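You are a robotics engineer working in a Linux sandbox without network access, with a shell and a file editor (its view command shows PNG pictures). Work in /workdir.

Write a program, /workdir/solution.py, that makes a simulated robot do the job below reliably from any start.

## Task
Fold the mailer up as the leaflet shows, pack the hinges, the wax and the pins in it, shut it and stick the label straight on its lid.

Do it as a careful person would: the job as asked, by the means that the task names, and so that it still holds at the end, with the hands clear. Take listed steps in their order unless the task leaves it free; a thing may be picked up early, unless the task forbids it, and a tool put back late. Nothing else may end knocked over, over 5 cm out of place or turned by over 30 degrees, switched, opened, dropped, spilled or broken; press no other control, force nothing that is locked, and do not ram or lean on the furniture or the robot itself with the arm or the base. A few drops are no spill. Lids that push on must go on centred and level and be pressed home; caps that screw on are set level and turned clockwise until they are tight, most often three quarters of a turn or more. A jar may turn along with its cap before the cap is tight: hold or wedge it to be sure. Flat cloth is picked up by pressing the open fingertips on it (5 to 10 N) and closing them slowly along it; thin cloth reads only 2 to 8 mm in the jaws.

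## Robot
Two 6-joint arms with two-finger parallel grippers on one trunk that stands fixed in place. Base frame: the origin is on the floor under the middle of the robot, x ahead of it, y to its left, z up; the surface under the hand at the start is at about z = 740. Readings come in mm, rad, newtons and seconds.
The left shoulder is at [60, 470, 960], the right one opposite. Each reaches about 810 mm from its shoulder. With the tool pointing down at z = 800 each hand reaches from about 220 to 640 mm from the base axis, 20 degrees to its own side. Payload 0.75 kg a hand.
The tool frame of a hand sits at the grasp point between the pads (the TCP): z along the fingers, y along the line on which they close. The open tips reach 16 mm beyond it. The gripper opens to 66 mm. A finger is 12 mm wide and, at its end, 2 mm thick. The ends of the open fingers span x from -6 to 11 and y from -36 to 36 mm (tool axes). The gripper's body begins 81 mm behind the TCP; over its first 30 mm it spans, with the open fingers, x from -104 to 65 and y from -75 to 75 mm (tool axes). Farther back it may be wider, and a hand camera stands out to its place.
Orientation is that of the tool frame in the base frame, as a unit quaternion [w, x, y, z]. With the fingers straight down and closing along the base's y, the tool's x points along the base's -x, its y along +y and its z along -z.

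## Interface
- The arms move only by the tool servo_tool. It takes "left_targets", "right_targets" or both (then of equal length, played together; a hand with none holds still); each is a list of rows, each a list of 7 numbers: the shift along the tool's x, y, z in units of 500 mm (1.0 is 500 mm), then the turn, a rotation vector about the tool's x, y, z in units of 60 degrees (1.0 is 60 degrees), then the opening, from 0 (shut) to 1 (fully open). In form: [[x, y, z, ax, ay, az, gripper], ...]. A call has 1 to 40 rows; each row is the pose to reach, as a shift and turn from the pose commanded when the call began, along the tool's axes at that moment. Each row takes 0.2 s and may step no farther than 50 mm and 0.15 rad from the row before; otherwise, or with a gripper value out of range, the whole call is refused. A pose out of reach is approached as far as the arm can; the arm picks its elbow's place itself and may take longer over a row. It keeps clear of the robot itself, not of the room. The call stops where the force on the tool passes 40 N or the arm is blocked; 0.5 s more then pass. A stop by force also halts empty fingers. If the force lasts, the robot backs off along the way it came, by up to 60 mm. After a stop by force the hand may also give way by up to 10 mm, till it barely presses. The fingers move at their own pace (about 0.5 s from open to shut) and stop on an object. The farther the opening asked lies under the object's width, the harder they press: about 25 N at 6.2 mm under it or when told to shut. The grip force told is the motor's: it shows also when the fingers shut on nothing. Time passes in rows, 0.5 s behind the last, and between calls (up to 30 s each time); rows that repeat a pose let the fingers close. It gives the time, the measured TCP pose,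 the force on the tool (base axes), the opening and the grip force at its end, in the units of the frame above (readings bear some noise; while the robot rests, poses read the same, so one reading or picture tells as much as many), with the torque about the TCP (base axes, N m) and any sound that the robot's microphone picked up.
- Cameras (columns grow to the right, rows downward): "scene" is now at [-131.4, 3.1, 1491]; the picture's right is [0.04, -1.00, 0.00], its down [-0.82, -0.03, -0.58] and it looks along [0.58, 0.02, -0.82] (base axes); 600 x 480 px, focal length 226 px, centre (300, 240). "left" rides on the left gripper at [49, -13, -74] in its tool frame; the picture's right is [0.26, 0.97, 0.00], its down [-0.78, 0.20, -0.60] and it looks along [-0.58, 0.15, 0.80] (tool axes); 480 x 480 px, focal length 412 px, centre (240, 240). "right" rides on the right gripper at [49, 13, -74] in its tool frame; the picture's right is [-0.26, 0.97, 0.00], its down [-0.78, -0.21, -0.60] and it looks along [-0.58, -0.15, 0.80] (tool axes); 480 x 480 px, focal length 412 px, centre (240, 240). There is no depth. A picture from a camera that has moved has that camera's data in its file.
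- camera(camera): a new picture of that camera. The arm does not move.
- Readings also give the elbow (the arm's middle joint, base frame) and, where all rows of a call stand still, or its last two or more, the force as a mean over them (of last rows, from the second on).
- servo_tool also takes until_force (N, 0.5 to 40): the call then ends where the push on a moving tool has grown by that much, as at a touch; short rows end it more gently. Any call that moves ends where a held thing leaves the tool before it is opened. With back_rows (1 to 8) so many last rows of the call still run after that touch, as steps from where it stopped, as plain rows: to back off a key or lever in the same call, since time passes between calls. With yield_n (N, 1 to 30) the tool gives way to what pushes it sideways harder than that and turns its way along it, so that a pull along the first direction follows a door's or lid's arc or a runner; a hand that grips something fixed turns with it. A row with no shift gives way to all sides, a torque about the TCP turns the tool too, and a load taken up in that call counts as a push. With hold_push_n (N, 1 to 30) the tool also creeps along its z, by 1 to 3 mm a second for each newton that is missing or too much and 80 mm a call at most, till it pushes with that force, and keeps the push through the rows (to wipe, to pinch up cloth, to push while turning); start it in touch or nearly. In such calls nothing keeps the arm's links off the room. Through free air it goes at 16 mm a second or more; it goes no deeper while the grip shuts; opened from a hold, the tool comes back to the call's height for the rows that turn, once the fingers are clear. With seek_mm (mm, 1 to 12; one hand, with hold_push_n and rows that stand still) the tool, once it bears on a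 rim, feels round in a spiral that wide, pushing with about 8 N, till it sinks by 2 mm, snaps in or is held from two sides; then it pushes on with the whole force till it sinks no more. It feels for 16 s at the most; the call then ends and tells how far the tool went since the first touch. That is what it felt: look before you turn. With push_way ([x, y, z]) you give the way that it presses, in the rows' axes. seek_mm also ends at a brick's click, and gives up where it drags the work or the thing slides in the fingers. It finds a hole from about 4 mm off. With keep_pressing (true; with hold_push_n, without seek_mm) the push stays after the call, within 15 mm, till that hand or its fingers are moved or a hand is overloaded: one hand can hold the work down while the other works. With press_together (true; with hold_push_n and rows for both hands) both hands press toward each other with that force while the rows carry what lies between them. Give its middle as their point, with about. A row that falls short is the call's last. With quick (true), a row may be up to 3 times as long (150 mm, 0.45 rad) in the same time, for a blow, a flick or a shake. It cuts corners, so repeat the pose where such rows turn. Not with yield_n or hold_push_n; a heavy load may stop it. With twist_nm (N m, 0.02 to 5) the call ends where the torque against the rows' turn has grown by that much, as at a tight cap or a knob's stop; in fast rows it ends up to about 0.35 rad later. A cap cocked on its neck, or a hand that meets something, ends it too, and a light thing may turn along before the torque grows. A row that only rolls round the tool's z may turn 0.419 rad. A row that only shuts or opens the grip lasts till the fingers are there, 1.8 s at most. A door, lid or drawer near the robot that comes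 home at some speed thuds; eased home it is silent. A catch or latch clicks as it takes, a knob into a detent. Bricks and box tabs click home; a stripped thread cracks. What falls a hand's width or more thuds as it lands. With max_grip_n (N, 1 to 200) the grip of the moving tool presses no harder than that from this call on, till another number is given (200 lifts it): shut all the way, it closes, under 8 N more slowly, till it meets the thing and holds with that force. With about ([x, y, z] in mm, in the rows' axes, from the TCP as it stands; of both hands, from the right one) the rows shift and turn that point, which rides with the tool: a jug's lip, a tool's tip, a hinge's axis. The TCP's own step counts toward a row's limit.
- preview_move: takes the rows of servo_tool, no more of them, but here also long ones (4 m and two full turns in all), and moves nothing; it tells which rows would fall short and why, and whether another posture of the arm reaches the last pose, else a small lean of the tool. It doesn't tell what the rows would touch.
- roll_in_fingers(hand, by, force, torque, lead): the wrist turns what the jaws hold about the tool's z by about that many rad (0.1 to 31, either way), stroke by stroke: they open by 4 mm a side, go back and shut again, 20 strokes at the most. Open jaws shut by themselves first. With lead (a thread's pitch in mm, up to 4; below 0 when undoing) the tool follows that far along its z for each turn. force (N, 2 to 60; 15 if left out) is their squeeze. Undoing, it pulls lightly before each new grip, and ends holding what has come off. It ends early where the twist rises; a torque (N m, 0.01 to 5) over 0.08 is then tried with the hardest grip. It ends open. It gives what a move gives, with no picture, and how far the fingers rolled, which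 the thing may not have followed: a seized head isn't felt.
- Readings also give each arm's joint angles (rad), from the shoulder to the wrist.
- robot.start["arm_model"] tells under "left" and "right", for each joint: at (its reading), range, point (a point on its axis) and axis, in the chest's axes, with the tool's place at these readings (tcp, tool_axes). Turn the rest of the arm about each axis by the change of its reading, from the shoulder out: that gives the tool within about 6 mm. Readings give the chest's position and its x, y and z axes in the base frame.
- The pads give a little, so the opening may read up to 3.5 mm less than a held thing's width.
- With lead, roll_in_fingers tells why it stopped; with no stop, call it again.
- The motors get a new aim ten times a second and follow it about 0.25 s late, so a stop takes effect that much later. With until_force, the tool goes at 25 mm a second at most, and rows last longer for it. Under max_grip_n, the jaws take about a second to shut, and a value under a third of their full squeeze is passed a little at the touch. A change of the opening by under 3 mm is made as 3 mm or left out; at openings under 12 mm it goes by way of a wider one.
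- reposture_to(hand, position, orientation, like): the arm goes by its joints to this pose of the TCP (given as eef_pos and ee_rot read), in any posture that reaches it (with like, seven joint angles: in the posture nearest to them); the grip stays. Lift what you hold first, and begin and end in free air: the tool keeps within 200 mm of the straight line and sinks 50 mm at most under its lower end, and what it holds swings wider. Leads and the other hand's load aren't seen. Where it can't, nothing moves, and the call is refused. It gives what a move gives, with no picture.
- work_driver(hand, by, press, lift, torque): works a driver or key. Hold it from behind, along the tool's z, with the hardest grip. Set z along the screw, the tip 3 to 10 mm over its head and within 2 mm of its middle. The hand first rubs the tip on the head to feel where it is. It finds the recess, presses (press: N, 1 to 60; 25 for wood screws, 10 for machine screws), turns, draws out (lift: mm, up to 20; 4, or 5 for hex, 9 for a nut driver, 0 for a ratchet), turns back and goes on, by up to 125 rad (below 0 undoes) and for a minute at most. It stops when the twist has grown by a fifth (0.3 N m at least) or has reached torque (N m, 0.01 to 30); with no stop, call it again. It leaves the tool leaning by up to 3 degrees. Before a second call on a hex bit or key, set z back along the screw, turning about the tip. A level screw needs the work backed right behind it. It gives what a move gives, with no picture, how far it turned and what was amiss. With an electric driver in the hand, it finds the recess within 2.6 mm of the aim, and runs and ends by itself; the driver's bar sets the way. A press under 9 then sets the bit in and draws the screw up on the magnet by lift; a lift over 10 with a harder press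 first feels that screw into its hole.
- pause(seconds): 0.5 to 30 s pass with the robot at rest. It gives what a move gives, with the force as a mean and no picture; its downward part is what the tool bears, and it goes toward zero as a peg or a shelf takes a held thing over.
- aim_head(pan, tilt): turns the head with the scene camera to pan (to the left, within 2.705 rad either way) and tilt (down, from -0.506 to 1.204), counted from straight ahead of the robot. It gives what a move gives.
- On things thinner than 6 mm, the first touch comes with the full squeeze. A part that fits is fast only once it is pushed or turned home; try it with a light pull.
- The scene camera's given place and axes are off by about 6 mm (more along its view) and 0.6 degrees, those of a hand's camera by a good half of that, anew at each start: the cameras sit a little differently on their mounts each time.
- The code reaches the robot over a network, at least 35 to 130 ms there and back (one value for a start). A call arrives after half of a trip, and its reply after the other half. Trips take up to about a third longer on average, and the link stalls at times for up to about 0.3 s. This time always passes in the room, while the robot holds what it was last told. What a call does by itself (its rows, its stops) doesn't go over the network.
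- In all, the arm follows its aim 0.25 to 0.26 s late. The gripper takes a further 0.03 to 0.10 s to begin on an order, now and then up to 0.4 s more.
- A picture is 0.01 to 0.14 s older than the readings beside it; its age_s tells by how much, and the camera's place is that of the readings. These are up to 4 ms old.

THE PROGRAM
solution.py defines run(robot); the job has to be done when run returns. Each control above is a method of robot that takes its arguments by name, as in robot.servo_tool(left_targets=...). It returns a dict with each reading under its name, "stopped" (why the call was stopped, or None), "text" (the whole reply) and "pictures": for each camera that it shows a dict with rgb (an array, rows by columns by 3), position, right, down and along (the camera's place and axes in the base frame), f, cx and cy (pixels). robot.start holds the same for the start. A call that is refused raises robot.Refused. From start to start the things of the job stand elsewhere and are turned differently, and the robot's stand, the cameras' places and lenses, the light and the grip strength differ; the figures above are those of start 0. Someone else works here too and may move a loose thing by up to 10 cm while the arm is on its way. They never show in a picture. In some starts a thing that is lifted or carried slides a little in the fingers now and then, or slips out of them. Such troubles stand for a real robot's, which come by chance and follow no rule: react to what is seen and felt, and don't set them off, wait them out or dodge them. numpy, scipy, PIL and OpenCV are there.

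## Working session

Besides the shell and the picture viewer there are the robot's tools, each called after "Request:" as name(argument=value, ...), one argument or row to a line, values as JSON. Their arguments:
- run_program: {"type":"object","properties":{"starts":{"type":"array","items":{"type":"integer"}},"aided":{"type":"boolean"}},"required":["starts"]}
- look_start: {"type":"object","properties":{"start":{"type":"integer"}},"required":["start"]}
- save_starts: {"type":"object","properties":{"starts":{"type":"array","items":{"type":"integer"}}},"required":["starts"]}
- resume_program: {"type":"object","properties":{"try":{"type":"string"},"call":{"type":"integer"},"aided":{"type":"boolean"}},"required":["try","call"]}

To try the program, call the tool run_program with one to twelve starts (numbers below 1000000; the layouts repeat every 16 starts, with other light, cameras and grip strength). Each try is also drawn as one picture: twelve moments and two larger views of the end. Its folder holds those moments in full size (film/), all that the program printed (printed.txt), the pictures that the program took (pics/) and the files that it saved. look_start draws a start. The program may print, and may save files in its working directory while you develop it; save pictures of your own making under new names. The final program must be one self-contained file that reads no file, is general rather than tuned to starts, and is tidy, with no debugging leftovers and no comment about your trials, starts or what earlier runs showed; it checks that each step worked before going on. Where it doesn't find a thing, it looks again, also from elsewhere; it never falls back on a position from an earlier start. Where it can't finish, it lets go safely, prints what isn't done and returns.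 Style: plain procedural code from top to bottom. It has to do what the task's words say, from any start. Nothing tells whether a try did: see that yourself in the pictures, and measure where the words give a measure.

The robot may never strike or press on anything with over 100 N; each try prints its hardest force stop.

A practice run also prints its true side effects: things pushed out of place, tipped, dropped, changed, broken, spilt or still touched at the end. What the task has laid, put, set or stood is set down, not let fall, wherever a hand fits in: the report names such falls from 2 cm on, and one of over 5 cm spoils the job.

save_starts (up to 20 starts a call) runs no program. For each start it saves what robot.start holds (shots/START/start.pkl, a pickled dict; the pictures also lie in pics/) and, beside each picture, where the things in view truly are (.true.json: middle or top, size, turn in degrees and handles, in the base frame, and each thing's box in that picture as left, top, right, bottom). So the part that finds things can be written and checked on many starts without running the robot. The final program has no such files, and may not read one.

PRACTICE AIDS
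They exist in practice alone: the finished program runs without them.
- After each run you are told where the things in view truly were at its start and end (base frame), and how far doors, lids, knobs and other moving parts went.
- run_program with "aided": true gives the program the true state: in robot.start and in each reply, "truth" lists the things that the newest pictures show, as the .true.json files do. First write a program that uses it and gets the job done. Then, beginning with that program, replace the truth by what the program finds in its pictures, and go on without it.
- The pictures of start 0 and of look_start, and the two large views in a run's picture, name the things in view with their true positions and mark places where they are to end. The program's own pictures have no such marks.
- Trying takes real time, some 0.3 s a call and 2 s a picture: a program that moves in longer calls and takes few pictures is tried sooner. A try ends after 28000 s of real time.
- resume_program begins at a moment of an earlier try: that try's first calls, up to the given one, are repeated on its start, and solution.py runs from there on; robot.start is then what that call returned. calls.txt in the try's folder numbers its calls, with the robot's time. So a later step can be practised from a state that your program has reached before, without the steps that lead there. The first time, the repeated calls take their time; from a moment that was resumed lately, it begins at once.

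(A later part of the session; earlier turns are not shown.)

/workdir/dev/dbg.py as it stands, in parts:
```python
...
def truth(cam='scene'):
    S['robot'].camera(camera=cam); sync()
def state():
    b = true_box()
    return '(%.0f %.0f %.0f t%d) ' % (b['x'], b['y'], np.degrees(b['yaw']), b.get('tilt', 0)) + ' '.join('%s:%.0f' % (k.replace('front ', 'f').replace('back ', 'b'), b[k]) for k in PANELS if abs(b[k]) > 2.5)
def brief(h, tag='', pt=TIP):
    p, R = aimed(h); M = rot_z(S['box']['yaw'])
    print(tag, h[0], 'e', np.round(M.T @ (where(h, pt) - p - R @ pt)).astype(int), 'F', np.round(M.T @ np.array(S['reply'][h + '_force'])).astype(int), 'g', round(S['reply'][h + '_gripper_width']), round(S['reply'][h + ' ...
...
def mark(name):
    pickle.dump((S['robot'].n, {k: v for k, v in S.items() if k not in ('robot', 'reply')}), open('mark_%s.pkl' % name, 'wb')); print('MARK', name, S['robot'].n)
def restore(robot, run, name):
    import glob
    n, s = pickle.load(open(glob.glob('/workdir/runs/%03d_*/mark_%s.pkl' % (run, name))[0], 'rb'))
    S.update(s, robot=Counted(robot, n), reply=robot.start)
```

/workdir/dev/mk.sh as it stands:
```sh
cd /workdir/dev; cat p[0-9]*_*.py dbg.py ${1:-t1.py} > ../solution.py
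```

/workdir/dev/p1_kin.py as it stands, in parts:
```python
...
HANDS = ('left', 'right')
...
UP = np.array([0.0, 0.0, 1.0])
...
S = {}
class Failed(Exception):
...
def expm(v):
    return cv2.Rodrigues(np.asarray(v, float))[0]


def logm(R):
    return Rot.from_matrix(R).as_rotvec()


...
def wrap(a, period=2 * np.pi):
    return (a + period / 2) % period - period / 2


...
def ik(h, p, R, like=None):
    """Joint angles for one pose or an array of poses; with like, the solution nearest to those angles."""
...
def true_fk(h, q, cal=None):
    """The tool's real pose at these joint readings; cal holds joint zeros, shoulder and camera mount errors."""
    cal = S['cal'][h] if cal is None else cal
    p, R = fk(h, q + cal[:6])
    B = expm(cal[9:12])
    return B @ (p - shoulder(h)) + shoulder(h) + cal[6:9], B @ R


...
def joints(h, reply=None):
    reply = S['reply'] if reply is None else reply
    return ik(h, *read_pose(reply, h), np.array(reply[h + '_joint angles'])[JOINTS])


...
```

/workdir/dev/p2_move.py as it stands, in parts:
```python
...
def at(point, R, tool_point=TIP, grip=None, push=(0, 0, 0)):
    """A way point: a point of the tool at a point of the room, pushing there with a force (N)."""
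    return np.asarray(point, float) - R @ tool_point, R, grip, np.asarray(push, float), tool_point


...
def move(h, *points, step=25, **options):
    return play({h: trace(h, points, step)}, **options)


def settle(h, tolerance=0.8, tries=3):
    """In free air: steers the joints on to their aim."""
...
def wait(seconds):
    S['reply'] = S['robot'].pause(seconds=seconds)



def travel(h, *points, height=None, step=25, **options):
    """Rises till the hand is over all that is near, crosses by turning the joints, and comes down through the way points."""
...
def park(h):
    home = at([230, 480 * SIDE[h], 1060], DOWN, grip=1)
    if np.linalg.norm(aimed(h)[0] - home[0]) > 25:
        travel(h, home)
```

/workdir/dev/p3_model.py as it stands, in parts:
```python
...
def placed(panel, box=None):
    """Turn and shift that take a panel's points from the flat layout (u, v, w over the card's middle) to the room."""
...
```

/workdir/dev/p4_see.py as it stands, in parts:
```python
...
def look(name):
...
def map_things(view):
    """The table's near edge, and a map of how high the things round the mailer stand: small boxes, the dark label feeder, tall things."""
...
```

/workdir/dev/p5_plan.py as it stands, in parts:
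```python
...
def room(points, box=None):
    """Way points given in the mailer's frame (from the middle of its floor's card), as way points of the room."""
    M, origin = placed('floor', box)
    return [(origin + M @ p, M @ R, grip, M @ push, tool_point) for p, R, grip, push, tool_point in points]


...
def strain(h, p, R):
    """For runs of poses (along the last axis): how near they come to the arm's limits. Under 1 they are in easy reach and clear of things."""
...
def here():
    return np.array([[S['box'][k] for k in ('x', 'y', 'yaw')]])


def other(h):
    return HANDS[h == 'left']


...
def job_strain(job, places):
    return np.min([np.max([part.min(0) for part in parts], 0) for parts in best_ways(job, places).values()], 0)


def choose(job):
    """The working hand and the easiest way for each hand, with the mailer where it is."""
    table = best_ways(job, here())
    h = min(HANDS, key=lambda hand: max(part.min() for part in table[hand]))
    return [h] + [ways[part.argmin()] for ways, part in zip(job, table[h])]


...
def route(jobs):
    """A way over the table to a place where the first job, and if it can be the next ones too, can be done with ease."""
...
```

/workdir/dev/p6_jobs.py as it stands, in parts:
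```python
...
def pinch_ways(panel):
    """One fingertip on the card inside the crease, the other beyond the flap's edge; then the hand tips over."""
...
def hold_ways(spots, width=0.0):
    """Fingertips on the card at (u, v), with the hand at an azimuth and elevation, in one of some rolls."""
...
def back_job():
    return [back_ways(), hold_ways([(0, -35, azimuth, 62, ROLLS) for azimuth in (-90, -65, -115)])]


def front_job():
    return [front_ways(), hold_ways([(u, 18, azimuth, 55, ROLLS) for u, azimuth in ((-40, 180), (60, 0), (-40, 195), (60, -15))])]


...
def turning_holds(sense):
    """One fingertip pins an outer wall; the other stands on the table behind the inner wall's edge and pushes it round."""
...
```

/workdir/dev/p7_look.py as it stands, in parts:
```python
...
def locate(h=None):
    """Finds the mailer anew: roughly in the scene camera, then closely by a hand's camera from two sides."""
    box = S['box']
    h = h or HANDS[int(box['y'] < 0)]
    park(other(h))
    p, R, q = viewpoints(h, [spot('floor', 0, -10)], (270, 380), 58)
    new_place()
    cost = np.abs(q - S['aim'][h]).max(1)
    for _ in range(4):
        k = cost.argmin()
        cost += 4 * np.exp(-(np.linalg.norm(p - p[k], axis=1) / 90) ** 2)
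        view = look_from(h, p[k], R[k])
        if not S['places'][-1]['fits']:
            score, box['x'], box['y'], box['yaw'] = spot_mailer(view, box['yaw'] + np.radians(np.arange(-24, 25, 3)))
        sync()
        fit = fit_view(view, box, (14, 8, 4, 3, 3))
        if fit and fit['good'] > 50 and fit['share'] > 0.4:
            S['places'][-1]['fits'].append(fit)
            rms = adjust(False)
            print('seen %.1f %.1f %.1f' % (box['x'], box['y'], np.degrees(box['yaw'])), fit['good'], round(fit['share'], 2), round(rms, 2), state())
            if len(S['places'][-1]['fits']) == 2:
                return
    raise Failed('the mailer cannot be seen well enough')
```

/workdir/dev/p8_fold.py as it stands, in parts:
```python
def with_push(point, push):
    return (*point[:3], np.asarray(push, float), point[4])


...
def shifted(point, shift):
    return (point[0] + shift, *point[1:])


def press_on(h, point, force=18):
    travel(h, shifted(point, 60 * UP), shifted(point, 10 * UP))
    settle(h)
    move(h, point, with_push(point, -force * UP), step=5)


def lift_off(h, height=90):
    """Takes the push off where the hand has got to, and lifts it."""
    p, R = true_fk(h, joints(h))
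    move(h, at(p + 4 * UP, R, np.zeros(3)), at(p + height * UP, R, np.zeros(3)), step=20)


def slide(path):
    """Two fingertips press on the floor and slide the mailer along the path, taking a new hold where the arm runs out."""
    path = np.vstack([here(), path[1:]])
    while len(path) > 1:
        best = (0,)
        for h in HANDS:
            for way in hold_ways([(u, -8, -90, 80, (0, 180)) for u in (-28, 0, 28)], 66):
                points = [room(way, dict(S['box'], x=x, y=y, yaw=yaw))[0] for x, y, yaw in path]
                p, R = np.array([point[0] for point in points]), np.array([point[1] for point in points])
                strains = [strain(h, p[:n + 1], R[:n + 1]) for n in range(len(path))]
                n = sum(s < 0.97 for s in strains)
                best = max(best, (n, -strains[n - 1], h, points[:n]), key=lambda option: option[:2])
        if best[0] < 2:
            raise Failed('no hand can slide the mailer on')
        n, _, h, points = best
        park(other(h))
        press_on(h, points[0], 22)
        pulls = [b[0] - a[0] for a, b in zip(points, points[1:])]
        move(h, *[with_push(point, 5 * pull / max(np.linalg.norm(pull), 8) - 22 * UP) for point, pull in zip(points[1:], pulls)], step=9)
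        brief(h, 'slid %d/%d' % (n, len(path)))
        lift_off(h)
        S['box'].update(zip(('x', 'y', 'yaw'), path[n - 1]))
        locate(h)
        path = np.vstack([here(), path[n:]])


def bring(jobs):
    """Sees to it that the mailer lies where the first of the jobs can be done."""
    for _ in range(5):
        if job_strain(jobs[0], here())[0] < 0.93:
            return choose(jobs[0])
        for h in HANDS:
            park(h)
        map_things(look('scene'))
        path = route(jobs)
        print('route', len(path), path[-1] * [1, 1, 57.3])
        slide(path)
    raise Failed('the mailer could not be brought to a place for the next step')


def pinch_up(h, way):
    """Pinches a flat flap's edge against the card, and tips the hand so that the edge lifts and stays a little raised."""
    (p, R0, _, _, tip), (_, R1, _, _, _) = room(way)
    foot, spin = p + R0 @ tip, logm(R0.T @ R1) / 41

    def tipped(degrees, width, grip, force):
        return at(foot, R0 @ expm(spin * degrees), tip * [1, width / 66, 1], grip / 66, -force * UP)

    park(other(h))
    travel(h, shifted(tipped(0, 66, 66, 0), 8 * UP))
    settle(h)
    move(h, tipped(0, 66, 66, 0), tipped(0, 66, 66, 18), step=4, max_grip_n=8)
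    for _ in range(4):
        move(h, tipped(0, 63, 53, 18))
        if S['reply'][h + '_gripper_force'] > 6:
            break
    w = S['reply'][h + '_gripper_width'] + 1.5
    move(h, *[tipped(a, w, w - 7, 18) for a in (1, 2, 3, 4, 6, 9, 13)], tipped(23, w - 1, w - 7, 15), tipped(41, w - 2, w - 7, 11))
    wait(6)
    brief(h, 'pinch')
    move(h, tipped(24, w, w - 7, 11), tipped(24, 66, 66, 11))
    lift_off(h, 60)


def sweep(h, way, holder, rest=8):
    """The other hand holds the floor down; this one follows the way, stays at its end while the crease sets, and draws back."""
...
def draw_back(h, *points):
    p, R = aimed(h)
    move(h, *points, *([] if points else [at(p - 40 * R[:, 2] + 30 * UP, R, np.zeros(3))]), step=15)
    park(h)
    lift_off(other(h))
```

```bash
cd /workdir; python3 - <<'E'
s=open('dev/p8_fold.py').read()
a=s.index('def slide(path):'); b=s.index('def pinch_up(')
s=s[:a]+'''def slide(path):
    """Slides the mailer along the path, as far as one hold of one hand will take it."""
    path = np.vstack([here(), path[1:]])
    spins = np.sign(np.round(wrap(np.diff(path[:, 2], prepend=path[0, 2])) / 0.2))
    best = (0,)
    for sense, ways in ((0, hold_ways([(u, -8, -90, 80, (0, 180)) for u in (-28, 0, 28)], 66)), (1, turning_holds(1)), (-1, turning_holds(-1))):
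        count = np.argmax(np.r_[(spins != 0) & (spins != sense), True])
        for h in HANDS:
            for way in ways:
                points = [room(way, dict(S['box'], x=x, y=y, yaw=yaw))[0] for x, y, yaw in path[:count]]
                p, R = np.array([point[0] for point in points]), np.array([point[1] for point in points])
                strains = [strain(h, p[:n + 1], R[:n + 1]) for n in range(count)]
                n = sum(s < 0.97 for s in strains)
                best = max(best, (n, -abs(sense) - strains[n - 1], h, points[:n]), key=lambda option: option[:2])
    if best[0] < 2:
        raise Failed('no hand can slide the mailer on')
    n, _, h, points = best
    park(other(h))
    press_on(h, points[0], 16)
    pulls = [b[0] - a[0] for a, b in zip(points, points[1:])]
    move(h, *[with_push(point, 8 * pull / max(np.linalg.norm(pull), 8) - 16 * UP) for point, pull in zip(points[1:], pulls)], step=9)
    brief(h, 'slid %d/%d' % (n, len(path)))
    lift_off(h)
    S['box'].update(zip(('x', 'y', 'yaw'), path[n - 1]))
    locate(h)
    return n == len(path)


def bring(jobs):
    """Sees to it that the mailer lies where the first of the jobs can be done."""
    there = True
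    for _ in range(10):
        if job_strain(jobs[0], here())[0] < (0.93 if there else 0.6):
            return choose(jobs[0])
        for h in HANDS:
            park(h)
        map_things(look('scene'))
        path = route(jobs)
        print('route', len(path), path[-1] * [1, 1, 57.3])
        there = len(path) < 2 or slide(path)
    raise Failed('the mailer could not be brought to a place for the next step')


'''+s[b:]
s=s.replace("np.sign(np.round(wrap(np.diff(path[:, 2], prepend=path[0, 2])) / 0.2))","np.sign(np.round(wrap(np.diff(path[:, 2], prepend=path[0, 2])) / 0.2))")
open('dev/p8_fold.py','w').write(s)
E
cat > dev/t1.py <<'E'
def run(robot):
    restore(robot, 30, 'cal')
    todo = ['inner-', 'inner+', 'front', 'tuck']
    while todo:
        bring([[sum(map(pinch_ways, todo), [])]] + [[pinch_ways(x)] for x in todo] + [back_job()])
        k = min(todo, key=lambda x: job_strain([pinch_ways(x)], here())[0]); todo.remove(k)
        pinch_up(*choose([pinch_ways(k)]))
        truth(); print(k, state()); locate()
    mark('pinched')
    h, way, holder = bring([back_job(), front_job()])
    mark('back')
    sweep(h, way, holder); draw_back(h); truth(); print(state())
E
sed -i "s/            print('seen %.1f %.1f %.1f' % (box\['x'\], box\['y'\], np.degrees(box\['yaw'\])), fit\['good'\], round(fit\['share'\], 2), round(rms, 2), state())/            b = true_box(); print('seen', np.array([box['x'] - b['x'], box['y'] - b['y'], np.degrees(wrap(box['yaw'] - b['yaw']))]), fit['good'], round(fit['share'], 2), round(rms, 2))/" dev/p7_look.py; sh dev/mk.sh
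```

```text
(no output)
```

Request:
resume_program(
  try="030_start7",
  call=64,
  aided=true,
)

```text
start 7: the program ran to its end; ended at 469 s after 114 calls; force stops 0; side effects: none; picture: runs/034_start7/film.png
truly, at the start (base frame, mm): mailer middle [365.0, 29.0, 741.0], turned -107.0 degrees; hinges middle [320.0, 397.0, 753.0], turned -41.0 degrees; mailer inside top [369.0, 28.0, 743.0], turned -107.0 degrees; wax middle [482.0, 465.0, 750.0], turned -83.0 degrees; pins middle [619.0, 186.0, 752.0], turned 80.0 degrees; label middle [417.0, -301.0, 815.0], turned -75.0 degrees; mailer left inner wall middle [420.0, 207.0, 741.0], turned to 0.0 degrees (shut 90.0, open 0.0); mailer left wall top middle [411.0, 179.0, 741.0], turned to 0.0 degrees (shut 90.0, open 0.0); mailer left front ear middle [324.0, 166.0, 741.0], turned to -0.0 degrees (shut 90.0, open 0.0); mailer left outer wall middle [402.0, 149.0, 741.0], turned to -0.0 degrees (shut 90.0, open 0.0); mailer right front ear middle [253.0, -61.0, 741.0], turned to -0.0 degrees (shut 90.0, open 0.0); mailer right outer wall middle [327.0, -92.0, 741.0], turned to -0.0 degrees (shut 90.0, open 0.0); mailer front wall middle [287.0, 53.0, 741.0], turned to 0.0 degrees (shut 90.0, open 0.0); mailer right wall top middle [318.0, -121.0, 741.0], turned to 0.0 degrees (shut 90.0, open 0.0); mailer left back ear middle [477.0, 118.0, 741.0], turned to 0.0 degrees (shut 90.0, open 0.0); mailer right inner wall middle [309.0, -150.0, 741.0], turned to 0.0 degrees (shut 90.0, open 0.0)
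truly, at the end (base frame, mm): mailer middle [363.0, 77.0, 742.0], turned -40.0 degrees; hinges middle [320.0, 397.0, 753.0], turned -41.0 degrees; mailer inside top [365.0, 80.0, 743.0], turned -40.0 degrees; wax middle [482.0, 465.0, 750.0], turned -83.0 degrees; pins middle [625.0, 218.0, 752.0], turned 36.0 degrees; mailer front wall middle [310.0, 15.0, 742.0], turned to 0.1 degrees (shut 90.0, open 0.0); mailer back wall middle [415.0, 140.0, 742.0], turned to -0.0 degrees (shut 90.0, open 0.0); mailer left front ear middle [220.0, 92.0, 742.0], turned to 0.0 degrees (shut 90.0, open 0.0); mailer right front ear middle [401.0, -61.0, 742.0], turned to 0.0 degrees (shut 90.0, open 0.0); mailer left outer wall middle [266.0, 158.0, 742.0], turned to 0.1 degrees (shut 90.0, open 0.0); mailer right outer wall middle [459.0, -4.0, 742.0], turned to 0.0 degrees (shut 90.0, open 0.0); mailer left wall top middle [243.0, 178.0, 742.0], turned to 0.6 degrees (shut 90.0, open 0.0); mailer right wall top middle [482.0, -24.0, 742.0], turned to 1.0 degrees (shut 90.0, open 0.0); mailer left back ear middle [324.0, 215.0, 742.0], turned to 0.0 degrees (shut 90.0, open 0.0); mailer right back ear middle [505.0, 62.0, 742.0], turned to 0.0 degrees (shut 90.0, open 0.0); mailer left inner wall middle [220.0, 197.0, 749.0], turned to 15.8 degrees (shut 90.0, open 0.0)
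truly, parts that move: mailer left inner wall turns from 90 (shut) to 0 (open) degrees: 0 at the start, 0 to 34.1 on the way, 15.8 at the end; mailer left wall top turns from 90 (shut) to 0 (open) degrees: 0 at the start, 0 to 12.8 on the way, 0.6 at the end; mailer left front ear turns from 90 (shut) to 0 (open) degrees: -0 at the start, -0 to -0 on the way, 0 at the end; mailer left outer wall turns from 90 (shut) to 0 (open) degrees: -0 at the start, -0.1 to 0.1 on the way, 0.1 at the end; mailer right front ear turns from 90 (shut) to 0 (open) degrees: -0 at the start, -0 to -0 on the way, 0 at the end; mailer right outer wall turns from 90 (shut) to 0 (open) degrees: -0 at the start, -0.1 to 0.1 on the way, 0 at the end; mailer front wall turns from 90 (shut) to 0 (open) degrees: 0 at the start, -0.1 to 0.1 on the way, 0.1 at the end; mailer right wall top turns from 90 (shut) to 0 (open) degrees: 0 at the start, 0 to 4.3 on the way, 1 at the end
pinch l e [ 0  0 -2] F [-4 -3 19] g 59 4 (365 29 -107 t0) top-:10 inner-:34
inner- (365 28 -107 t0) inner-:16
seen [ 1.3  1.8 -0.1] 198 0.78 0.4
seen [ 1.5  1.9 -0.1] 128 0.54 0.4
pinch r e [-2  0 -1] F [ 9 -2 19] g 54 8 (371 32 -109 t0) inner-:16 inner+:40
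inner+ (373 37 -109 t0) inner-:16 inner+:20
seen [1.3 2.5 0.4] 227 0.83 0.54
seen [1.3 2.2 0.4] 254 0.74 0.49
route 10 [350.   75.  -37.5]
slid 10/10 r e [-2 12  0] F [12 -3 20] g 65 0 (364 75 -40 t0) inner-:16 inner+:20
seen [1.4 2.7 0.4] 157 0.74 0.7
seen [1.6 2.3 0.4] 212 0.61 0.59
pinch l e [-1 -2 -2] F [-6  1 18] g 56 0 (364 76 -40 t0) inner-:16 inner+:20
tuck (363 76 -40 t0) inner-:16 inner+:20
seen [1.6 1.4 0.3] 128 0.68 0.11
seen [1.7 1.  0.3] 229 0.79 0.3
pinch l e [ 0  1 -2] F [ 5 -3 18] g 56 0 (363 76 -40 t0) inner-:16 inner+:20
front (364 79 -40 t0) inner-:16 inner+:20
seen [ 2.5  0.9 -0.1] 125 0.8 0.18
seen [ 2.3  1.1 -0. ] 215 0.8 0.41
MARK pinched 146
MARK back 146
0 l e [ 2 -2  2] F [ 6  4 -3] g 0 26 (364 79 -40 t0) inner-:16 inner+:20
1 l e [1 8 1] F [ 7  8 -2] g 0 26 (364 79 -40 t0) inner-:16 inner+:20
2 l e [ 2 -2 -3] F [ 7  5 -4] g 0 26 (364 79 -40 t0) inner-:16 inner+:20
3 l e [ 0 -2 -2] F [ 7  4 -3] g 0 26 (363 79 -40 t0) inner-:16 inner+:20
4 l e [ 1  0 -3] F [ 7  4 -3] g 0 26 (363 79 -40 t0) inner-:16 inner+:20
5 l e [ 1  1 -2] F [8 3 0] g 0 26 (363 79 -40 t0) inner-:16 inner+:20
6 l e [ 1 -1  0] F [1 0 2] g 0 26 (363 79 -40 t0) inner-:16 inner+:20
7 l e [ 1 -1  0] F [1 1 3] g 0 26 (363 79 -40 t0) inner-:16 inner+:20
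8 l e [1 1 0] F [1 0 2] g 0 26 (363 78 -40 t0) inner-:16 inner+:20
9 l e [0 1 1] F [0 1 2] g 0 26 (363 78 -40 t0) inner-:16 inner+:20
10 l e [0 1 0] F [1 1 1] g 0 25 (363 78 -40 t0) inner-:16 inner+:20
11 l e [2 1 0] F [2 0 0] g 0 26 (363 78 -40 t0) inner-:16 inner+:20
12 l e [1 0 0] F [ 0 -1  1] g 0 26 (363 78 -40 t0) inner-:16 inner+:20
end l e [0 0 0] F [ 2  1 -3] g 0 26 (363 78 -40 t0) inner-:16 inner+:20
(363 78 -40 t0) inner-:16 inner+:20
(363 77 -40 t0) inner-:16 inner+:20
```

```bash
cd /workdir; cat > dev/t1.py <<'E'
def pinch_up(h, way):
    (p, R0, _, _, tip), (_, R1, _, _, _) = room(way)
    foot, spin = p + R0 @ tip, logm(R0.T @ R1) / 41
    def tipped(degrees, width, grip, force):
        return at(foot, R0 @ expm(spin * degrees), tip * [1, width / 66, 1], grip / 66, -force * UP)
    def show(tag):
        r = S['reply']; p, R = true_fk(h, joints(h)); w = r[h + '_gripper_width']
        M, o = placed('floor')
        print(tag, 'g %.1f %.1f' % (w, r[h + '_gripper_force']), 'in', M.T @ (p + R @ (tip * [1, w / 66, 1]) - o), 'out', M.T @ (p + R @ (tip * [1, -w / 66, 1]) - o), 'q', np.degrees(joints(h) - S['aim'][h]))
        look(h)
    park(other(h))
    travel(h, shifted(tipped(0, 66, 66, 0), 8 * UP))
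    settle(h); show('over')
    move(h, tipped(0, 66, 66, 0), tipped(0, 66, 66, 18), step=4, max_grip_n=8); show('down')
    for _ in range(4):
        move(h, tipped(0, 63, 53, 18)); show('close')
        if S['reply'][h + '_gripper_force'] > 6:
            break
    w = S['reply'][h + '_gripper_width'] + 1.5
    move(h, *[tipped(a, w, w - 7, 18) for a in (1, 2, 3, 4)]); show('t4')
    move(h, *[tipped(a, w, w - 7, 18) for a in (6, 9, 13)]); show('t13')
    move(h, tipped(23, w - 1, w - 7, 15), tipped(41, w - 2, w - 7, 11)); show('t41')
    wait(6)
    brief(h, 'pinch')
    move(h, tipped(24, w, w - 7, 11), tipped(24, 66, 66, 11))
    lift_off(h, 60)
def run(robot):
    restore(robot, 34, 'pinched')
    for k in ('front', 'tuck'):
        print(np.degrees(ik(choose([pinch_ways(k)])[0], *room(choose([pinch_ways(k)])[1])[0][:2])))
        pinch_up(*choose([pinch_ways(k)]))
        truth(); print(k, state())
E
sh dev/mk.sh
```

```text
(no output)
```

Request:
resume_program(
  try="034_start7",
  call=146,
  aided=true,
)

```text
start 7: the program ran to its end; ended at 448 s after 41 calls; force stops 0; side effects: none; picture: runs/035_start7/film.png
truly, at the start (base frame, mm): mailer middle [365.0, 29.0, 741.0], turned -107.0 degrees; hinges middle [320.0, 397.0, 753.0], turned -41.0 degrees; mailer inside top [369.0, 28.0, 743.0], turned -107.0 degrees; wax middle [482.0, 465.0, 750.0], turned -83.0 degrees; pins middle [619.0, 186.0, 752.0], turned 80.0 degrees; label middle [417.0, -301.0, 815.0], turned -75.0 degrees; mailer left inner wall middle [420.0, 207.0, 741.0], turned to 0.0 degrees (shut 90.0, open 0.0); mailer left wall top middle [411.0, 179.0, 741.0], turned to 0.0 degrees (shut 90.0, open 0.0); mailer left front ear middle [324.0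, 166.0, 741.0], turned to -0.0 degrees (shut 90.0, open 0.0); mailer left outer wall middle [402.0, 149.0, 741.0], turned to -0.0 degrees (shut 90.0, open 0.0); mailer right front ear middle [253.0, -61.0, 741.0], turned to -0.0 degrees (shut 90.0, open 0.0); mailer right outer wall middle [327.0, -92.0, 741.0], turned to -0.0 degrees (shut 90.0, open 0.0); mailer front wall middle [287.0, 53.0, 741.0], turned to 0.0 degrees (shut 90.0, open 0.0); mailer right wall top middle [318.0, -121.0, 741.0], turned to 0.0 degrees (shut 90.0, open 0.0); mailer left back ear middle [477.0, 118.0, 741.0], turned to 0.0 degrees (shut 90.0, open 0.0); mailer right inner wall middle [309.0, -150.0, 741.0], turned to 0.0 degrees (shut 90.0, open 0.0)
truly, at the end (base frame, mm): mailer middle [360.0, 76.0, 742.0], turned -40.0 degrees; hinges middle [320.0, 397.0, 753.0], turned -41.0 degrees; mailer inside top [363.0, 79.0, 743.0], turned -40.0 degrees; wax middle [482.0, 465.0, 750.0], turned -83.0 degrees; pins middle [625.0, 218.0, 752.0], turned 36.0 degrees; label middle [417.0, -301.0, 815.0], turned -75.0 degrees; mailer tuck flap middle [514.0, 258.0, 742.0], turned to 0.1 degrees (shut 90.0, open 0.0); mailer lid middle [465.0, 200.0, 742.0], turned to 0.0 degrees (shut 90.0, open 0.0); mailer right lid wing middle [547.0, 131.0, 742.0], turned to 0.0 degrees (shut 90.0, open 0.0); mailer left lid wing middle [383.0, 269.0, 742.0], turned to 0.0 degrees (shut 90.0, open 0.0); mailer back wall middle [413.0, 139.0, 742.0], turned to -0.0 degrees (shut 90.0, open 0.0); mailer right back ear middle [502.0, 61.0, 742.0], turned to 0.0 degrees (shut 90.0, open 0.0); mailer left back ear middle [322.0, 214.0, 742.0], turned to 0.0 degrees (shut 90.0, open 0.0); mailer right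 outer wall middle [456.0, -5.0, 742.0], turned to 0.0 degrees (shut 90.0, open 0.0); mailer left outer wall middle [264.0, 158.0, 742.0], turned to 0.0 degrees (shut 90.0, open 0.0); mailer right wall top middle [480.0, -25.0, 742.0], turned to 1.0 degrees (shut 90.0, open 0.0)
truly, parts that move: mailer left inner wall turns from 90 (shut) to 0 (open) degrees: 0 at the start, 0 to 34.1 on the way, 15.8 at the end; mailer left wall top turns from 90 (shut) to 0 (open) degrees: 0 at the start, 0 to 12.8 on the way, 0.6 at the end; mailer left front ear turns from 90 (shut) to 0 (open) degrees: -0 at the start, -0 to -0 on the way, 0 at the end; mailer left outer wall turns from 90 (shut) to 0 (open) degrees: -0 at the start, -0.1 to 0.1 on the way, 0 at the end; mailer right front ear turns from 90 (shut) to 0 (open) degrees: -0 at the start, -0 to -0 on the way, 0 at the end; mailer right outer wall turns from 90 (shut) to 0 (open) degrees: -0 at the start, -0.1 to 0.1 on the way, 0 at the end; mailer front wall turns from 90 (shut) to 0 (open) degrees: 0 at the start, -0.1 to 4.1 on the way, 0.1 at the end; mailer right wall top turns from 90 (shut) to 0 (open) degrees: 0 at the start, 0 to 4.3 on the way, 1 at the end
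[60.4 55.  59.9 -3.1 66.2 21.7]
over g 65.8 0.0 in [ 30.9 -47.9  10.1] out [  30.9 -113.6    6.7] q [ 0.1  0.1 -0.4  0.   0.1  0. ]
down g 65.0 0.2 in [ 32.2 -45.9   0.6] out [  31.3 -110.8   -2.3] q [-0.4  0.4 -0.8  0.6  0.4 -1.4]
close g 62.6 8.8 in [ 32.  -46.9   0.7] out [  31.9 -109.4   -2.1] q [-0.3  0.4 -0.8  0.6  0.3 -0.6]
t4 g 62.4 8.3 in [ 32.1 -46.9   1. ] out [  31.9 -109.3    2. ] q [-0.1  0.2 -0.2 -0.2 -0.3 -0.1]
t13 g 57.4 0.0 in [ 31.1 -46.7   1.2] out [  29.8 -103.5    9.9] q [ 0.2 -0.1  0.3 -1.6 -0.5 -0.3]
t41 g 56.0 0.0 in [ 30.6 -45.7   1.7] out [ 27.6 -91.7  33.6] q [ 0.8 -0.2 -0.6 -3.8 -0.3 -0. ]
pinch l e [-1  3 -3] F [ 6 -4 19] g 56 0 (364 81 -40 t0) inner-:16 inner+:20
front (366 83 -40 t0) inner-:16 inner+:20
[ 23.8  46.4  77.4   3.4  57.1 -18.1]
over g 66.0 0.0 in [ -0.1 200.   10. ] out [  0.1 265.8   6.3] q [-0.1  0.1 -0.2  0.2  0.3 -0.4]
down g 65.0 0.0 in [ -1.3 200.8   1.3] out [  0.4 265.8   0.7] q [ 1.  -0.2  0.1 -3.   0.1  1.1]
close g 53.2 0.0 in [ -2.  212.1   1.1] out [  0.  265.3   0.8] q [ 0.3 -0.1 -0.  -3.2 -0.2 -0.1]
close g 53.2 0.1 in [ -1.9 212.2   1.1] out [  0.1 265.3   0.8] q [ 0.3 -0.2  0.1 -3.2 -0.3 -0.1]
close g 53.2 0.0 in [ -1.9 212.2   1. ] out [  0.1 265.3   0.7] q [ 0.3 -0.2  0.1 -3.2 -0.4 -0.1]
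close g 53.2 0.0 in [ -1.8 212.2   1. ] out [  0.  265.4   0.8] q [ 0.3 -0.1 -0.1 -3.3 -0.2  0.1]
t4 g 47.6 0.1 in [ -1.6 215.5   1. ] out [ -1.  263.    3.1] q [-0.8  0.2 -0.3 -1.8 -0.1 -0.5]
t13 g 47.2 0.0 in [ -1.7 215.4   1.2] out [ -2.7 261.8   9.5] q [-1.4  0.2 -0.2 -0.2 -0.1  0. ]
t41 g 46.0 0.1 in [ -2.5 213.2   1.8] out [ -5.1 250.3  28.8] q [-2.1  0.1 -0.7  2.5 -0.1 -0.2]
pinch l e [-4 11 -2] F [-4  4 15] g 46 0 (365 81 -40 t0) inner-:16 inner+:20
tuck (360 76 -40 t0) inner-:16 inner+:20
```

```bash
cd /workdir; python3 - <<'E'
s=open('dev/t1.py').read()
s=s.replace("max_grip_n=8","max_grip_n=14").replace("> 6:","> 11:").replace(", 18)",", 25)").replace(", 18) for",", 25) for").replace("w - 7, 15)","w - 7, 22)").replace("w - 7, 11)); show","w - 7, 16)); show").replace("        look(h)\n","")
s=s.replace("truth(); print(k, state())","truth(); print(k, state()); locate()")
open('dev/t1.py','w').write(s)
E
sh dev/mk.sh
```

```text
(no output)
```

Request:
resume_program(
  try="034_start7",
  call=146,
  aided=true,
)

```text
start 7: the program ran to its end; ended at 468 s after 34 calls; force stops 0; side effects: none; picture: runs/036_start7/film.png
truly, at the start (base frame, mm): mailer middle [365.0, 29.0, 741.0], turned -107.0 degrees; hinges middle [320.0, 397.0, 753.0], turned -41.0 degrees; mailer inside top [369.0, 28.0, 743.0], turned -107.0 degrees; wax middle [482.0, 465.0, 750.0], turned -83.0 degrees; pins middle [619.0, 186.0, 752.0], turned 80.0 degrees; label middle [417.0, -301.0, 815.0], turned -75.0 degrees; mailer left inner wall middle [420.0, 207.0, 741.0], turned to 0.0 degrees (shut 90.0, open 0.0); mailer left wall top middle [411.0, 179.0, 741.0], turned to 0.0 degrees (shut 90.0, open 0.0); mailer left front ear middle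 [324.0, 166.0, 741.0], turned to -0.0 degrees (shut 90.0, open 0.0); mailer left outer wall middle [402.0, 149.0, 741.0], turned to -0.0 degrees (shut 90.0, open 0.0); mailer right front ear middle [253.0, -61.0, 741.0], turned to -0.0 degrees (shut 90.0, open 0.0); mailer right outer wall middle [327.0, -92.0, 741.0], turned to -0.0 degrees (shut 90.0, open 0.0); mailer front wall middle [287.0, 53.0, 741.0], turned to 0.0 degrees (shut 90.0, open 0.0); mailer right wall top middle [318.0, -121.0, 741.0], turned to 0.0 degrees (shut 90.0, open 0.0); mailer left back ear middle [477.0, 118.0, 741.0], turned to 0.0 degrees (shut 90.0, open 0.0); mailer right inner wall middle [309.0, -150.0, 741.0], turned to 0.0 degrees (shut 90.0, open 0.0)
truly, at the end (base frame, mm): mailer middle [364.0, 82.0, 742.0], turned -40.0 degrees; hinges middle [320.0, 397.0, 753.0], turned -41.0 degrees; mailer inside top [367.0, 85.0, 743.0], turned -40.0 degrees; pins middle [625.0, 218.0, 752.0], turned 36.0 degrees; label middle [417.0, -301.0, 815.0], turned -75.0 degrees; mailer left front ear middle [222.0, 97.0, 742.0], turned to 0.0 degrees (shut 90.0, open 0.0); mailer front wall middle [312.0, 20.0, 742.0], turned to 0.1 degrees (shut 90.0, open 0.0); mailer left outer wall middle [269.0, 163.0, 742.0], turned to 0.1 degrees (shut 90.0, open 0.0); mailer left wall top middle [245.0, 183.0, 742.0], turned to 0.6 degrees (shut 90.0, open 0.0); mailer left inner wall middle [223.0, 202.0, 749.0], turned to 15.8 degrees (shut 90.0, open 0.0); mailer right front ear middle [403.0, -56.0, 742.0], turned to 0.0 degrees (shut 90.0, open 0.0); mailer left back ear middle [326.0, 219.0, 742.0], turned to 0.0 degrees (shut 90.0, open 0.0); mailer back wall middle [417.0, 144.0, 742.0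], turned to -0.0 degrees (shut 90.0, open 0.0); mailer right outer wall middle [460.0, 0.0, 742.0], turned to 0.1 degrees (shut 90.0, open 0.0); mailer right wall top middle [484.0, -20.0, 742.0], turned to 1.0 degrees (shut 90.0, open 0.0); mailer right inner wall middle [506.0, -39.0, 751.0], turned to 20.1 degrees (shut 90.0, open 0.0)
truly, parts that move: mailer left inner wall turns from 90 (shut) to 0 (open) degrees: 0 at the start, 0 to 15.8 on the way, 15.8 at the end; mailer left wall top turns from 90 (shut) to 0 (open) degrees: 0 at the start, 0 to 0.6 on the way, 0.6 at the end; mailer left front ear turns from 90 (shut) to 0 (open) degrees: -0 at the start, -0 to -0 on the way, 0 at the end; mailer left outer wall turns from 90 (shut) to 0 (open) degrees: -0 at the start, -0 to 0.1 on the way, 0.1 at the end; mailer right front ear turns from 90 (shut) to 0 (open) degrees: -0 at the start, -0 to -0 on the way, 0 at the end; mailer right outer wall turns from 90 (shut) to 0 (open) degrees: -0 at the start, -0 to 0.1 on the way, 0.1 at the end; mailer front wall turns from 90 (shut) to 0 (open) degrees: 0 at the start, 0 to 12.1 on the way, 0.1 at the end; mailer right wall top turns from 90 (shut) to 0 (open) degrees: 0 at the start, 0 to 1 on the way, 1 at the end
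[60.4 55.  59.9 -3.1 66.2 21.7]
over g 65.8 0.2 in [ 29.7 -47.9   9.3] out [  29.3 -113.6    5.8] q [ 0.2  0.1 -0.2 -0.1  0.2 -0.1]
down g 65.0 0.1 in [ 32.9 -44.7   0.6] out [  32.3 -109.6   -2.2] q [-0.6  0.5 -0.9  0.7  0.4 -1.4]
close g 63.6 12.1 in [ 32.9 -45.2   1. ] out [  33.7 -108.7   -1.5] q [-0.5  0.5 -0.9  0.8  0.3 -0.1]
t4 g 63.6 11.6 in [ 32.7 -44.7   0.9] out [  33.5 -108.3    1.9] q [-0.3  0.3 -0.4 -0.2 -0.2  0.5]
t13 g 62.4 10.9 in [ 32.2 -45.1   1.1] out [  32.  -106.8   10. ] q [ 0.4 -0.1  0.4 -2.2 -1.1  1.4]
t41 g 57.0 0.0 in [ 31.3 -44.7   1.7] out [ 26.8 -92.2  32.9] q [ 1.3 -0.5 -0.6 -5.4 -0.9 -0.2]
pinch l e [-1  3 -3] F [ 4 -4 25] g 57 0 (364 81 -40 t0) inner-:16 inner+:20
front (365 82 -40 t0) inner-:16 inner+:20
seen [ 1.   2.2 -0.1] 165 0.75 0.5
seen [ 1.4  1.7 -0.1] 238 0.72 0.52
[ 23.4  46.2  77.7   3.4  57.  -18.6]
over g 66.0 0.0 in [ -0.1 199.8   9.7] out [  0.1 265.7   6.3] q [-0.  -0.1  0.1 -0.  -0.1 -0.2]
down g 66.0 0.2 in [  0.3 200.5   0.5] out [  3.4 266.5  -0.3] q [ 1.   0.2 -0.5 -2.9  0.  -0.2]
close g 62.0 12.7 in [  0.2 200.6   0.5] out [  3.7 262.5   0.4] q [ 1.2 -0.1 -0.  -3.4 -0.5 -0.1]
t4 g 56.4 0.5 in [  0.1 200.7   1.1] out [  2.3 257.    4. ] q [ 1.2 -0.1  0.  -2.5 -0.1  0.3]
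t13 g 56.0 0.1 in [ -0.1 200.6   1.2] out [  0.6 255.8  10.8] q [ 0.2  0.2 -0.3  0.2  0.4 -0.5]
t41 g 54.2 0.1 in [ -0.1 200.5   1.8] out [ -2.7 244.8  32.9] q [-0.9 -0.2 -0.5  3.5 -0.6 -0.2]
pinch l e [-1 -1 -3] F [-2  1 22] g 54 0 (365 82 -40 t0) inner-:16 inner+:20
tuck (364 82 -40 t0) inner-:16 inner+:20
seen [ 2.4  0.7 -0.3] 125 0.67 0.1
seen [ 2.4  1.1 -0.2] 227 0.72 0.32
```

```bash
cd /workdir; for d in runs/01[0-9]* runs/02[0-7]*; do echo $d $(grep -o "max_grip_n=[a-z0-9]*" $d/solution.py | sort | uniq | tr '\n' ' ') $(grep -c . $d/printed.txt) $(grep -o "front[ a-z]*[:=][ 0-9]*" $d/printed.txt | sort | uniq -c | sort -k1 -n | tail -3 | tr '\n' ' '); done; cat runs/026_start7/printed.txt | tail -30
```

```text
runs/010_start7 42
runs/011_start7 38
runs/012_start7 39
runs/013_start7 40
runs/014_start7 max_grip_n=g 14
runs/015_start7 max_grip_n=20 max_grip_n=9 31
runs/016_start7 max_grip_n=30 max_grip_n=9 37
runs/017_start7 max_grip_n=30 max_grip_n=8 35
runs/018_start7 max_grip_n=200 max_grip_n=8 19
runs/019_start7 max_grip_n=200 max_grip_n=8 17
runs/020_start7 max_grip_n=30 max_grip_n=8 28
runs/021_start7 max_grip_n=200 max_grip_n=8 23
runs/022_start13 max_grip_n=15 max_grip_n=8 38
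runs/023_start13 max_grip_n=15 max_grip_n=8 26
runs/024_start13 max_grip_n=15 max_grip_n=8 11
runs/025_start7 max_grip_n=15 max_grip_n=8 33
runs/026_start7 max_grip_n=15 max_grip_n=8 21
runs/027_start7 max_grip_n=15 max_grip_n=25 max_grip_n=8 13
strain 0.16
down l e [-0.4 -0.3  0.4] F [ 3 -1 32] g 66.0 0.0 (365 29 -107.2 t0)  
tilt l e [0.  0.6 0.3] F [-7 -7 23] g 58.2 6.3 (365 29 -107.2 t0) top-:10 inner-:34 
inner- (361 19 -106.3 t0) inner-:14
hold strain 1.04
held r e [-0.6 -0.4 -0.1] F [ 6 -2 26] g 36.0 0.1 (361 19 -106.4 t0) inner-:14 
MARK b 19
strain 0.0
0 l e [-0.3  1.4  0.8] F [ 0 -4  3] g 60.0 0.1 (361 19 -106.4 t0) inner-:14 
1 l e [0.  2.6 1. ] F [-2 -4  2] g 60.0 0.0 (361 19 -106.4 t0) inner-:15 
2 l e [ 0.4  0.2 -2. ] F [-1  6 -4] g 60.2 0.1 (361 19 -106.4 t0) outer-:7 top-:3 inner-:22 
3 l e [-2.1  0.3 -1. ] F [-1  0 -5] g 60.2 0.5 (361 19 -106.4 t0) outer-:14 top-:8 inner-:29 
4 l e [-4.9  2.2 -1.5] F [-2 -1 -4] g 60.2 0.8 (361 19 -106.4 t0) outer-:26 top-:10 inner-:34 
5 l e [-5.3  3.1 -0.4] F [-2  1 -2] g 60.2 0.2 (361 19 -106.4 t0) outer-:47 top-:11 inner-:36 
6 l e [-4.4  2.6 -0.2] F [-3 -5  1] g 60.2 0.1 (361 19 -106.4 t0) outer-:75 top-:7 inner-:28 
7 l e [-1.5  3.1  2.7] F [-3 -5  3] g 60.0 0.0 (361 19 -106.4 t0) outer-:98 top-:6 inner-:27 
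8 l e [0.6 2.7 1.9] F [-3 -5  4] g 60.0 0.1 (361 19 -106.4 t0) outer-:123 top-:4 inner-:22 
9 l e [ 5.3 -0.2  2.9] F [ 0 -5  4] g 59.6 0.2 (361 19 -106.4 t0) outer-:133 top-:3 inner-:20 
(361 19 -106.4 t0) outer-:133 top-:2 inner-:20
(361 19 -106.4 t0) outer-:77 inner-:19
MARK c 37
```

```bash
cd /workdir; cut -c1-150 runs/022_start13/printed.txt | head -24; echo; cut -c1-150 runs/023_start13/printed.txt | head -14;  grep -n -A32 "^def pinch_up" runs/023_start13/solution.py | cut -c1-190
```

```text
strain 0.14
STOP None ["left hand out of reach, approached as far as the arm can: row 6 (row 6: the arm would meet the robot's body; short by 7.0 mm and 0.017 rad
down l e [ 0.  0. -0.] F [-2  0 20] g 65.8 0.1 (341 107 -65.3 t0)  
STOP None ["left hand out of reach, approached as far as the arm can: row 1 (row 1: the arm would meet the robot's body; short by 7.0 mm and 0.017 rad
STOP None ["left hand out of reach, approached as far as the arm can: row 3 (row 3: the arm would meet the robot's body; short by 6.0 mm and 0.017 rad
STOP stopped in row 3 (left hand): the force on the tool passed its limit at 40 N (the readings are from after the stop); the commanded pose is now th
STOP None ["left hand out of reach, approached as far as the arm can: row 3 (row 3: the arm would meet the robot's body; short by 3.0 mm and 0.017 rad
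STOP stopped in row 4 (left hand): the force on the tool passed its limit at 43 N (the readings are from after the stop); the commanded pose is now th
tilt l e [0. 0. 0.] F [0 0 0] g 52.1 0.3 (343 108 -65.3 t0)  
front (345 109 -65.3 t0) 
strain 0.14
STOP None ["left hand out of reach, approached as far as the arm can: row 7 (row 7: the arm would meet the robot's body; short by 5.0 mm and 0.017 rad
down l e [ 0.  0. -0.] F [-1  1 22] g 66.1 0.1 (345 109 -65.3 t0)  
STOP None ["left hand out of reach, approached as far as the arm can: row 1 (row 1: the arm would meet the robot's body; short by 8.0 mm and 0.017 rad
STOP None ["left hand out of reach, approached as far as the arm can: row 1 (row 1: the arm would meet the robot's body; short by 14.0 mm and 0.035 ra
tilt l e [-0.  0. -0.] F [-3  2 25] g 63.0 7.8 (345 109 -65.3 t0)  
front (342 113 -65.7 t0) 
strain 0.17
STOP None ["left hand out of reach, approached as far as the arm can: row 16 (row 16: the arm would meet the robot's body; short by 18.0 mm and 0.0 ra
STOP None ["left hand out of reach, approached as far as the arm can: row 1 (row 1: the arm would meet the robot's body; short by 6.0 mm and 0.017 rad
down l e [0. 0. 0.] F [1 1 2] g 65.5 0.1 (342 113 -65.7 t0)  
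STOP None ["left hand out of reach, approached as far as the arm can: row 1 (row 1: the arm would meet the robot's body; short by 7.0 mm and 0.0 rad)"
STOP None ["left hand out of reach, approached as far as the arm can: row 1 (row 1: the arm would meet the robot's body; short by 7.0 mm and 0.0 rad)"
STOP None ["left hand out of reach, approached as far as the arm can: row 1 (row 1: the arm would meet the robot's body; short by 7.0 mm and 0.0 rad)"

strain 0.39
down l e [-2.6 -1.2  1.3] F [ 4  2 35] g 65.2 0.0 (349 111 -65.3 t0) bear-:22 inner-:16 
tilt l e [ 0.4 -0.8 -1.1] F [-9 -2 24] g 43.1 0.0 (348 113 -65.3 t0) bear-:80 inner-:16 
back ear- (350 110 -64.8 t0) bear-:45 inner-:16
strain 0.39
down l e [-0.2 -1.   1.5] F [ 2 -1 29] g 65.0 0.0 (350 110 -64.8 t0) bear-:45 inner-:16 
tilt l e [ 2.1 -1.1 -3.1] F [-4  0 22] g 21.3 0.1 (348 113 -65.3 t0) bear-:109 inner-:16 
back ear- (351 108 -65.0 t0) bear-:63 inner-:16
strain 0.55
down l e [-1.2 -1.3  1.4] F [-7 -2 29] g 63.8 0.1 (353 103 -65.2 t0) bear-:68 inner-:16 
66 l e [-0.5 -1.2  1.2] F [-12  -3  30] g 62.4 0.0 (353 103 -65.2 t0) bear-:84 inner-:16 
55 l e [-0.9 -1.2  1.2] F [-10  -2  31] g 51.0 0.1 (353 103 -65.3 t0) bear-:99 inner-:16 
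45 l e [-1.5 -1.4  1.6] F [-15  -3  31] g 42.0 0.2 (353 104 -65.3 t0) bear-:110 inner-:16 
35 l e [-2.6 -1.4  1.8] F [-17  -4  32] g 33.6 0.0 (353 104 -65.3 t0) bear-:120 inner-:16 
342:def pinch_up(h, panel, along, flip, gap, tilt=32, hold=6):
343-    point, out, normal, axis = crease(panel, along)
344-    def R(a): return turn(axis, a) @ frame(-normal, flip * axis)
345-    side = -np.sign(R(0)[:, 1] @ out)
346-    foot = point + out * gap
347-    P = -20 * UP
348-    print('strain', round(strain(h, [at(foot, R(a), pad(side)) for a in (-3, tilt)]), 2))
349-    travel(h, at(foot + 8 * UP, R(-3), pad(side), 1), TABLE + 110); settle(h)
350-    move(h, at(foot, R(-3), pad(side)), at(foot, R(-3), pad(side), push=P), step=4, max_grip_n=8); brief(h, 'down', pad(side))
351-    w = 63 - PANELS[panel][3] * (1 - np.cos(np.radians(S['box'][panel])))
352-    for i in range(4):
353-        move(h, at(foot, R(-3), pad(side, w), (w - 10) / 66, push=P))
354-        if S['reply'][h + '_gripper_force'] > 6: break
355-    w = S['reply'][h + '_gripper_width'] + 1.5
356-    move(h, *[at(foot, R(a), pad(side, w), (w - 7 - S['box'][panel] / 4) / 66, push=P) for a in (-2, -1, 0, 1, 3, 6, 10)], at(foot, R(20), pad(side, w - 1), push=P * .8), at(foot, R(tilt
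357-    wait(hold)
358-    move(h, at(foot, R(tilt - 15), pad(side, w), push=P * .6), at(foot, R(tilt - 15), pad(side), 1, push=P * .6))
359-    move(h, at(foot + 60 * UP, R(tilt - 15), pad(side))); sync(); print(panel, state())
360-
361-
362-def squeeze_over(h, panel, along, flip, gap, tilt, widths):
363-    point, out, normal, axis = crease(panel, along)
364-    def R(a): return turn(axis, a) @ frame(-normal, flip * axis)
365-    side = -np.sign(R(0)[:, 1] @ out)
366-    foot = point + out * gap
367-    P = -14 * UP
368-    print('strain', round(strain(h, [at(foot, R(a), pad(side)) for a in (-3, tilt)]), 2))
369-    travel(h, at(foot + out * 25 + 8 * UP, R(10), pad(side), 1), TABLE + 110)
370-    move(h, at(foot + 8 * UP, R(15), pad(side), 1), at(foot, R(15), pad(side)), at(foot, R(15), pad(side), push=P), step=5, max_grip_n=15); brief(h, 'down', pad(side))
371-    for w in widths:
372-        move(h, at(foot, R(tilt), pad(side, w), w / 66, push=P)); brief(h, w, pad(side, w))
373-    wait(7)
374-    move(h, at(foot + 3 * UP, R(tilt), pad(side, w))); move(h, at(foot + 3 * UP, R(tilt), pad(side), 1))
```

```bash
cd /workdir; for n in 014 015 016 017 018 019 020 021; do echo "== $n"; grep -i "front" runs/${n}_start7/printed.txt | cut -c1-170 | tail -5; done; grep -n -B2 -A22 "max_grip_n=8" runs/018_start7/solution.py | cut -c1-200 | head -60
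```

```text
== 014
== 015
== 016
== 017
== 018
== 019
== 020
== 021
279-    u = -35
280-    move(h, at(W(u, -46, 100), ori(-2.5), inner(66), 1)); truth('scene')
281:    move(h, at(W(u, -46, 40), ori(-3), inner(66), 1), at(W(u, -46, 8), ori(-3), inner(66), 1), max_grip_n=8); settle(h)
282-    P = np.array((0, 0, -20.))
283-    spot = W(u, -46, 1.5)
284-    move(h, at(spot, ori(-3), inner(66), 1), step=4)
285-    move(h, at(spot, ori(-3), inner(66), 1, push=P))
286-    move(h, at(spot, ori(-3), inner(63), 53 / 66, push=P))
287-    for i in range(3):
288-        if S['reply'][h + '_gripper_force'] < 6: move(h, at(spot, ori(-3), inner(63), push=P))
289-    w = S['reply'][h + '_gripper_width'] + 1.5
290-    move(h, *[at(spot, ori(a), inner(w), (w - 6.5) / 66, push=P) for a in (-2, -1, 0, 1, 3, 6, 10)])
291-    move(h, at(spot, ori(20), inner(w - 1), push=P * .8), at(spot, ori(33), inner(w - 2), push=P * .6)); brief(h, 'tilt', inner(w - 2))
292-    S['reply'] = robot.pause(seconds=10); print('held', now('front wall'))
293-    move(h, at(spot, ori(33), inner(66), 1, push=P * .5)); print('open', now('front wall'))
294-    move(h, at(spot + [0, 0, 60], ori(20), inner(66)), at(W(u - 30, -120, 80), ori(-40), inner(-66))); sync(); print('free', now('front wall'))
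295-    R = frame(M @ [-0.55, -0.2, -0.8], [-1, 0, 0])
296-    move('right', at(W(70, 35, 100), R, grip=0), at(W(70, 35, 10), R), max_grip_n=200); settle('right'); move('right', at(W(70, 35, 2), R), at(W(70, 35, 2), R, push=(0, 0, -16)), step=5); sync()
297-    u = -55; ft = inner(-66)
298-    def arc(a, r): return at(W(u, -54 - r * np.cos(np.radians(a)), 1.5 + r * np.sin(np.radians(a))), ori(-40), ft)
299-    move(h, arc(15, 70), arc(2, 66)); settle(h); move(h, arc(3, 44), step=6); brief(h, 'under', ft)
300-    for top, t in ((60, 0), (60, 10), (90, 0), (90, 0), (90, 20), (120, 0), (150, 0), (172, 0), (172, 10)):
301-        move(h, *[arc(a, 44) for a in list(range(10, top, 15)) + [top]]); a1 = now('front wall')
302-        if t: S['reply'] = robot.pause(seconds=t)
303-        e = M.T @ (where(h, ft) - arc(top, 44)[0] - ori(-40) @ ft)
```

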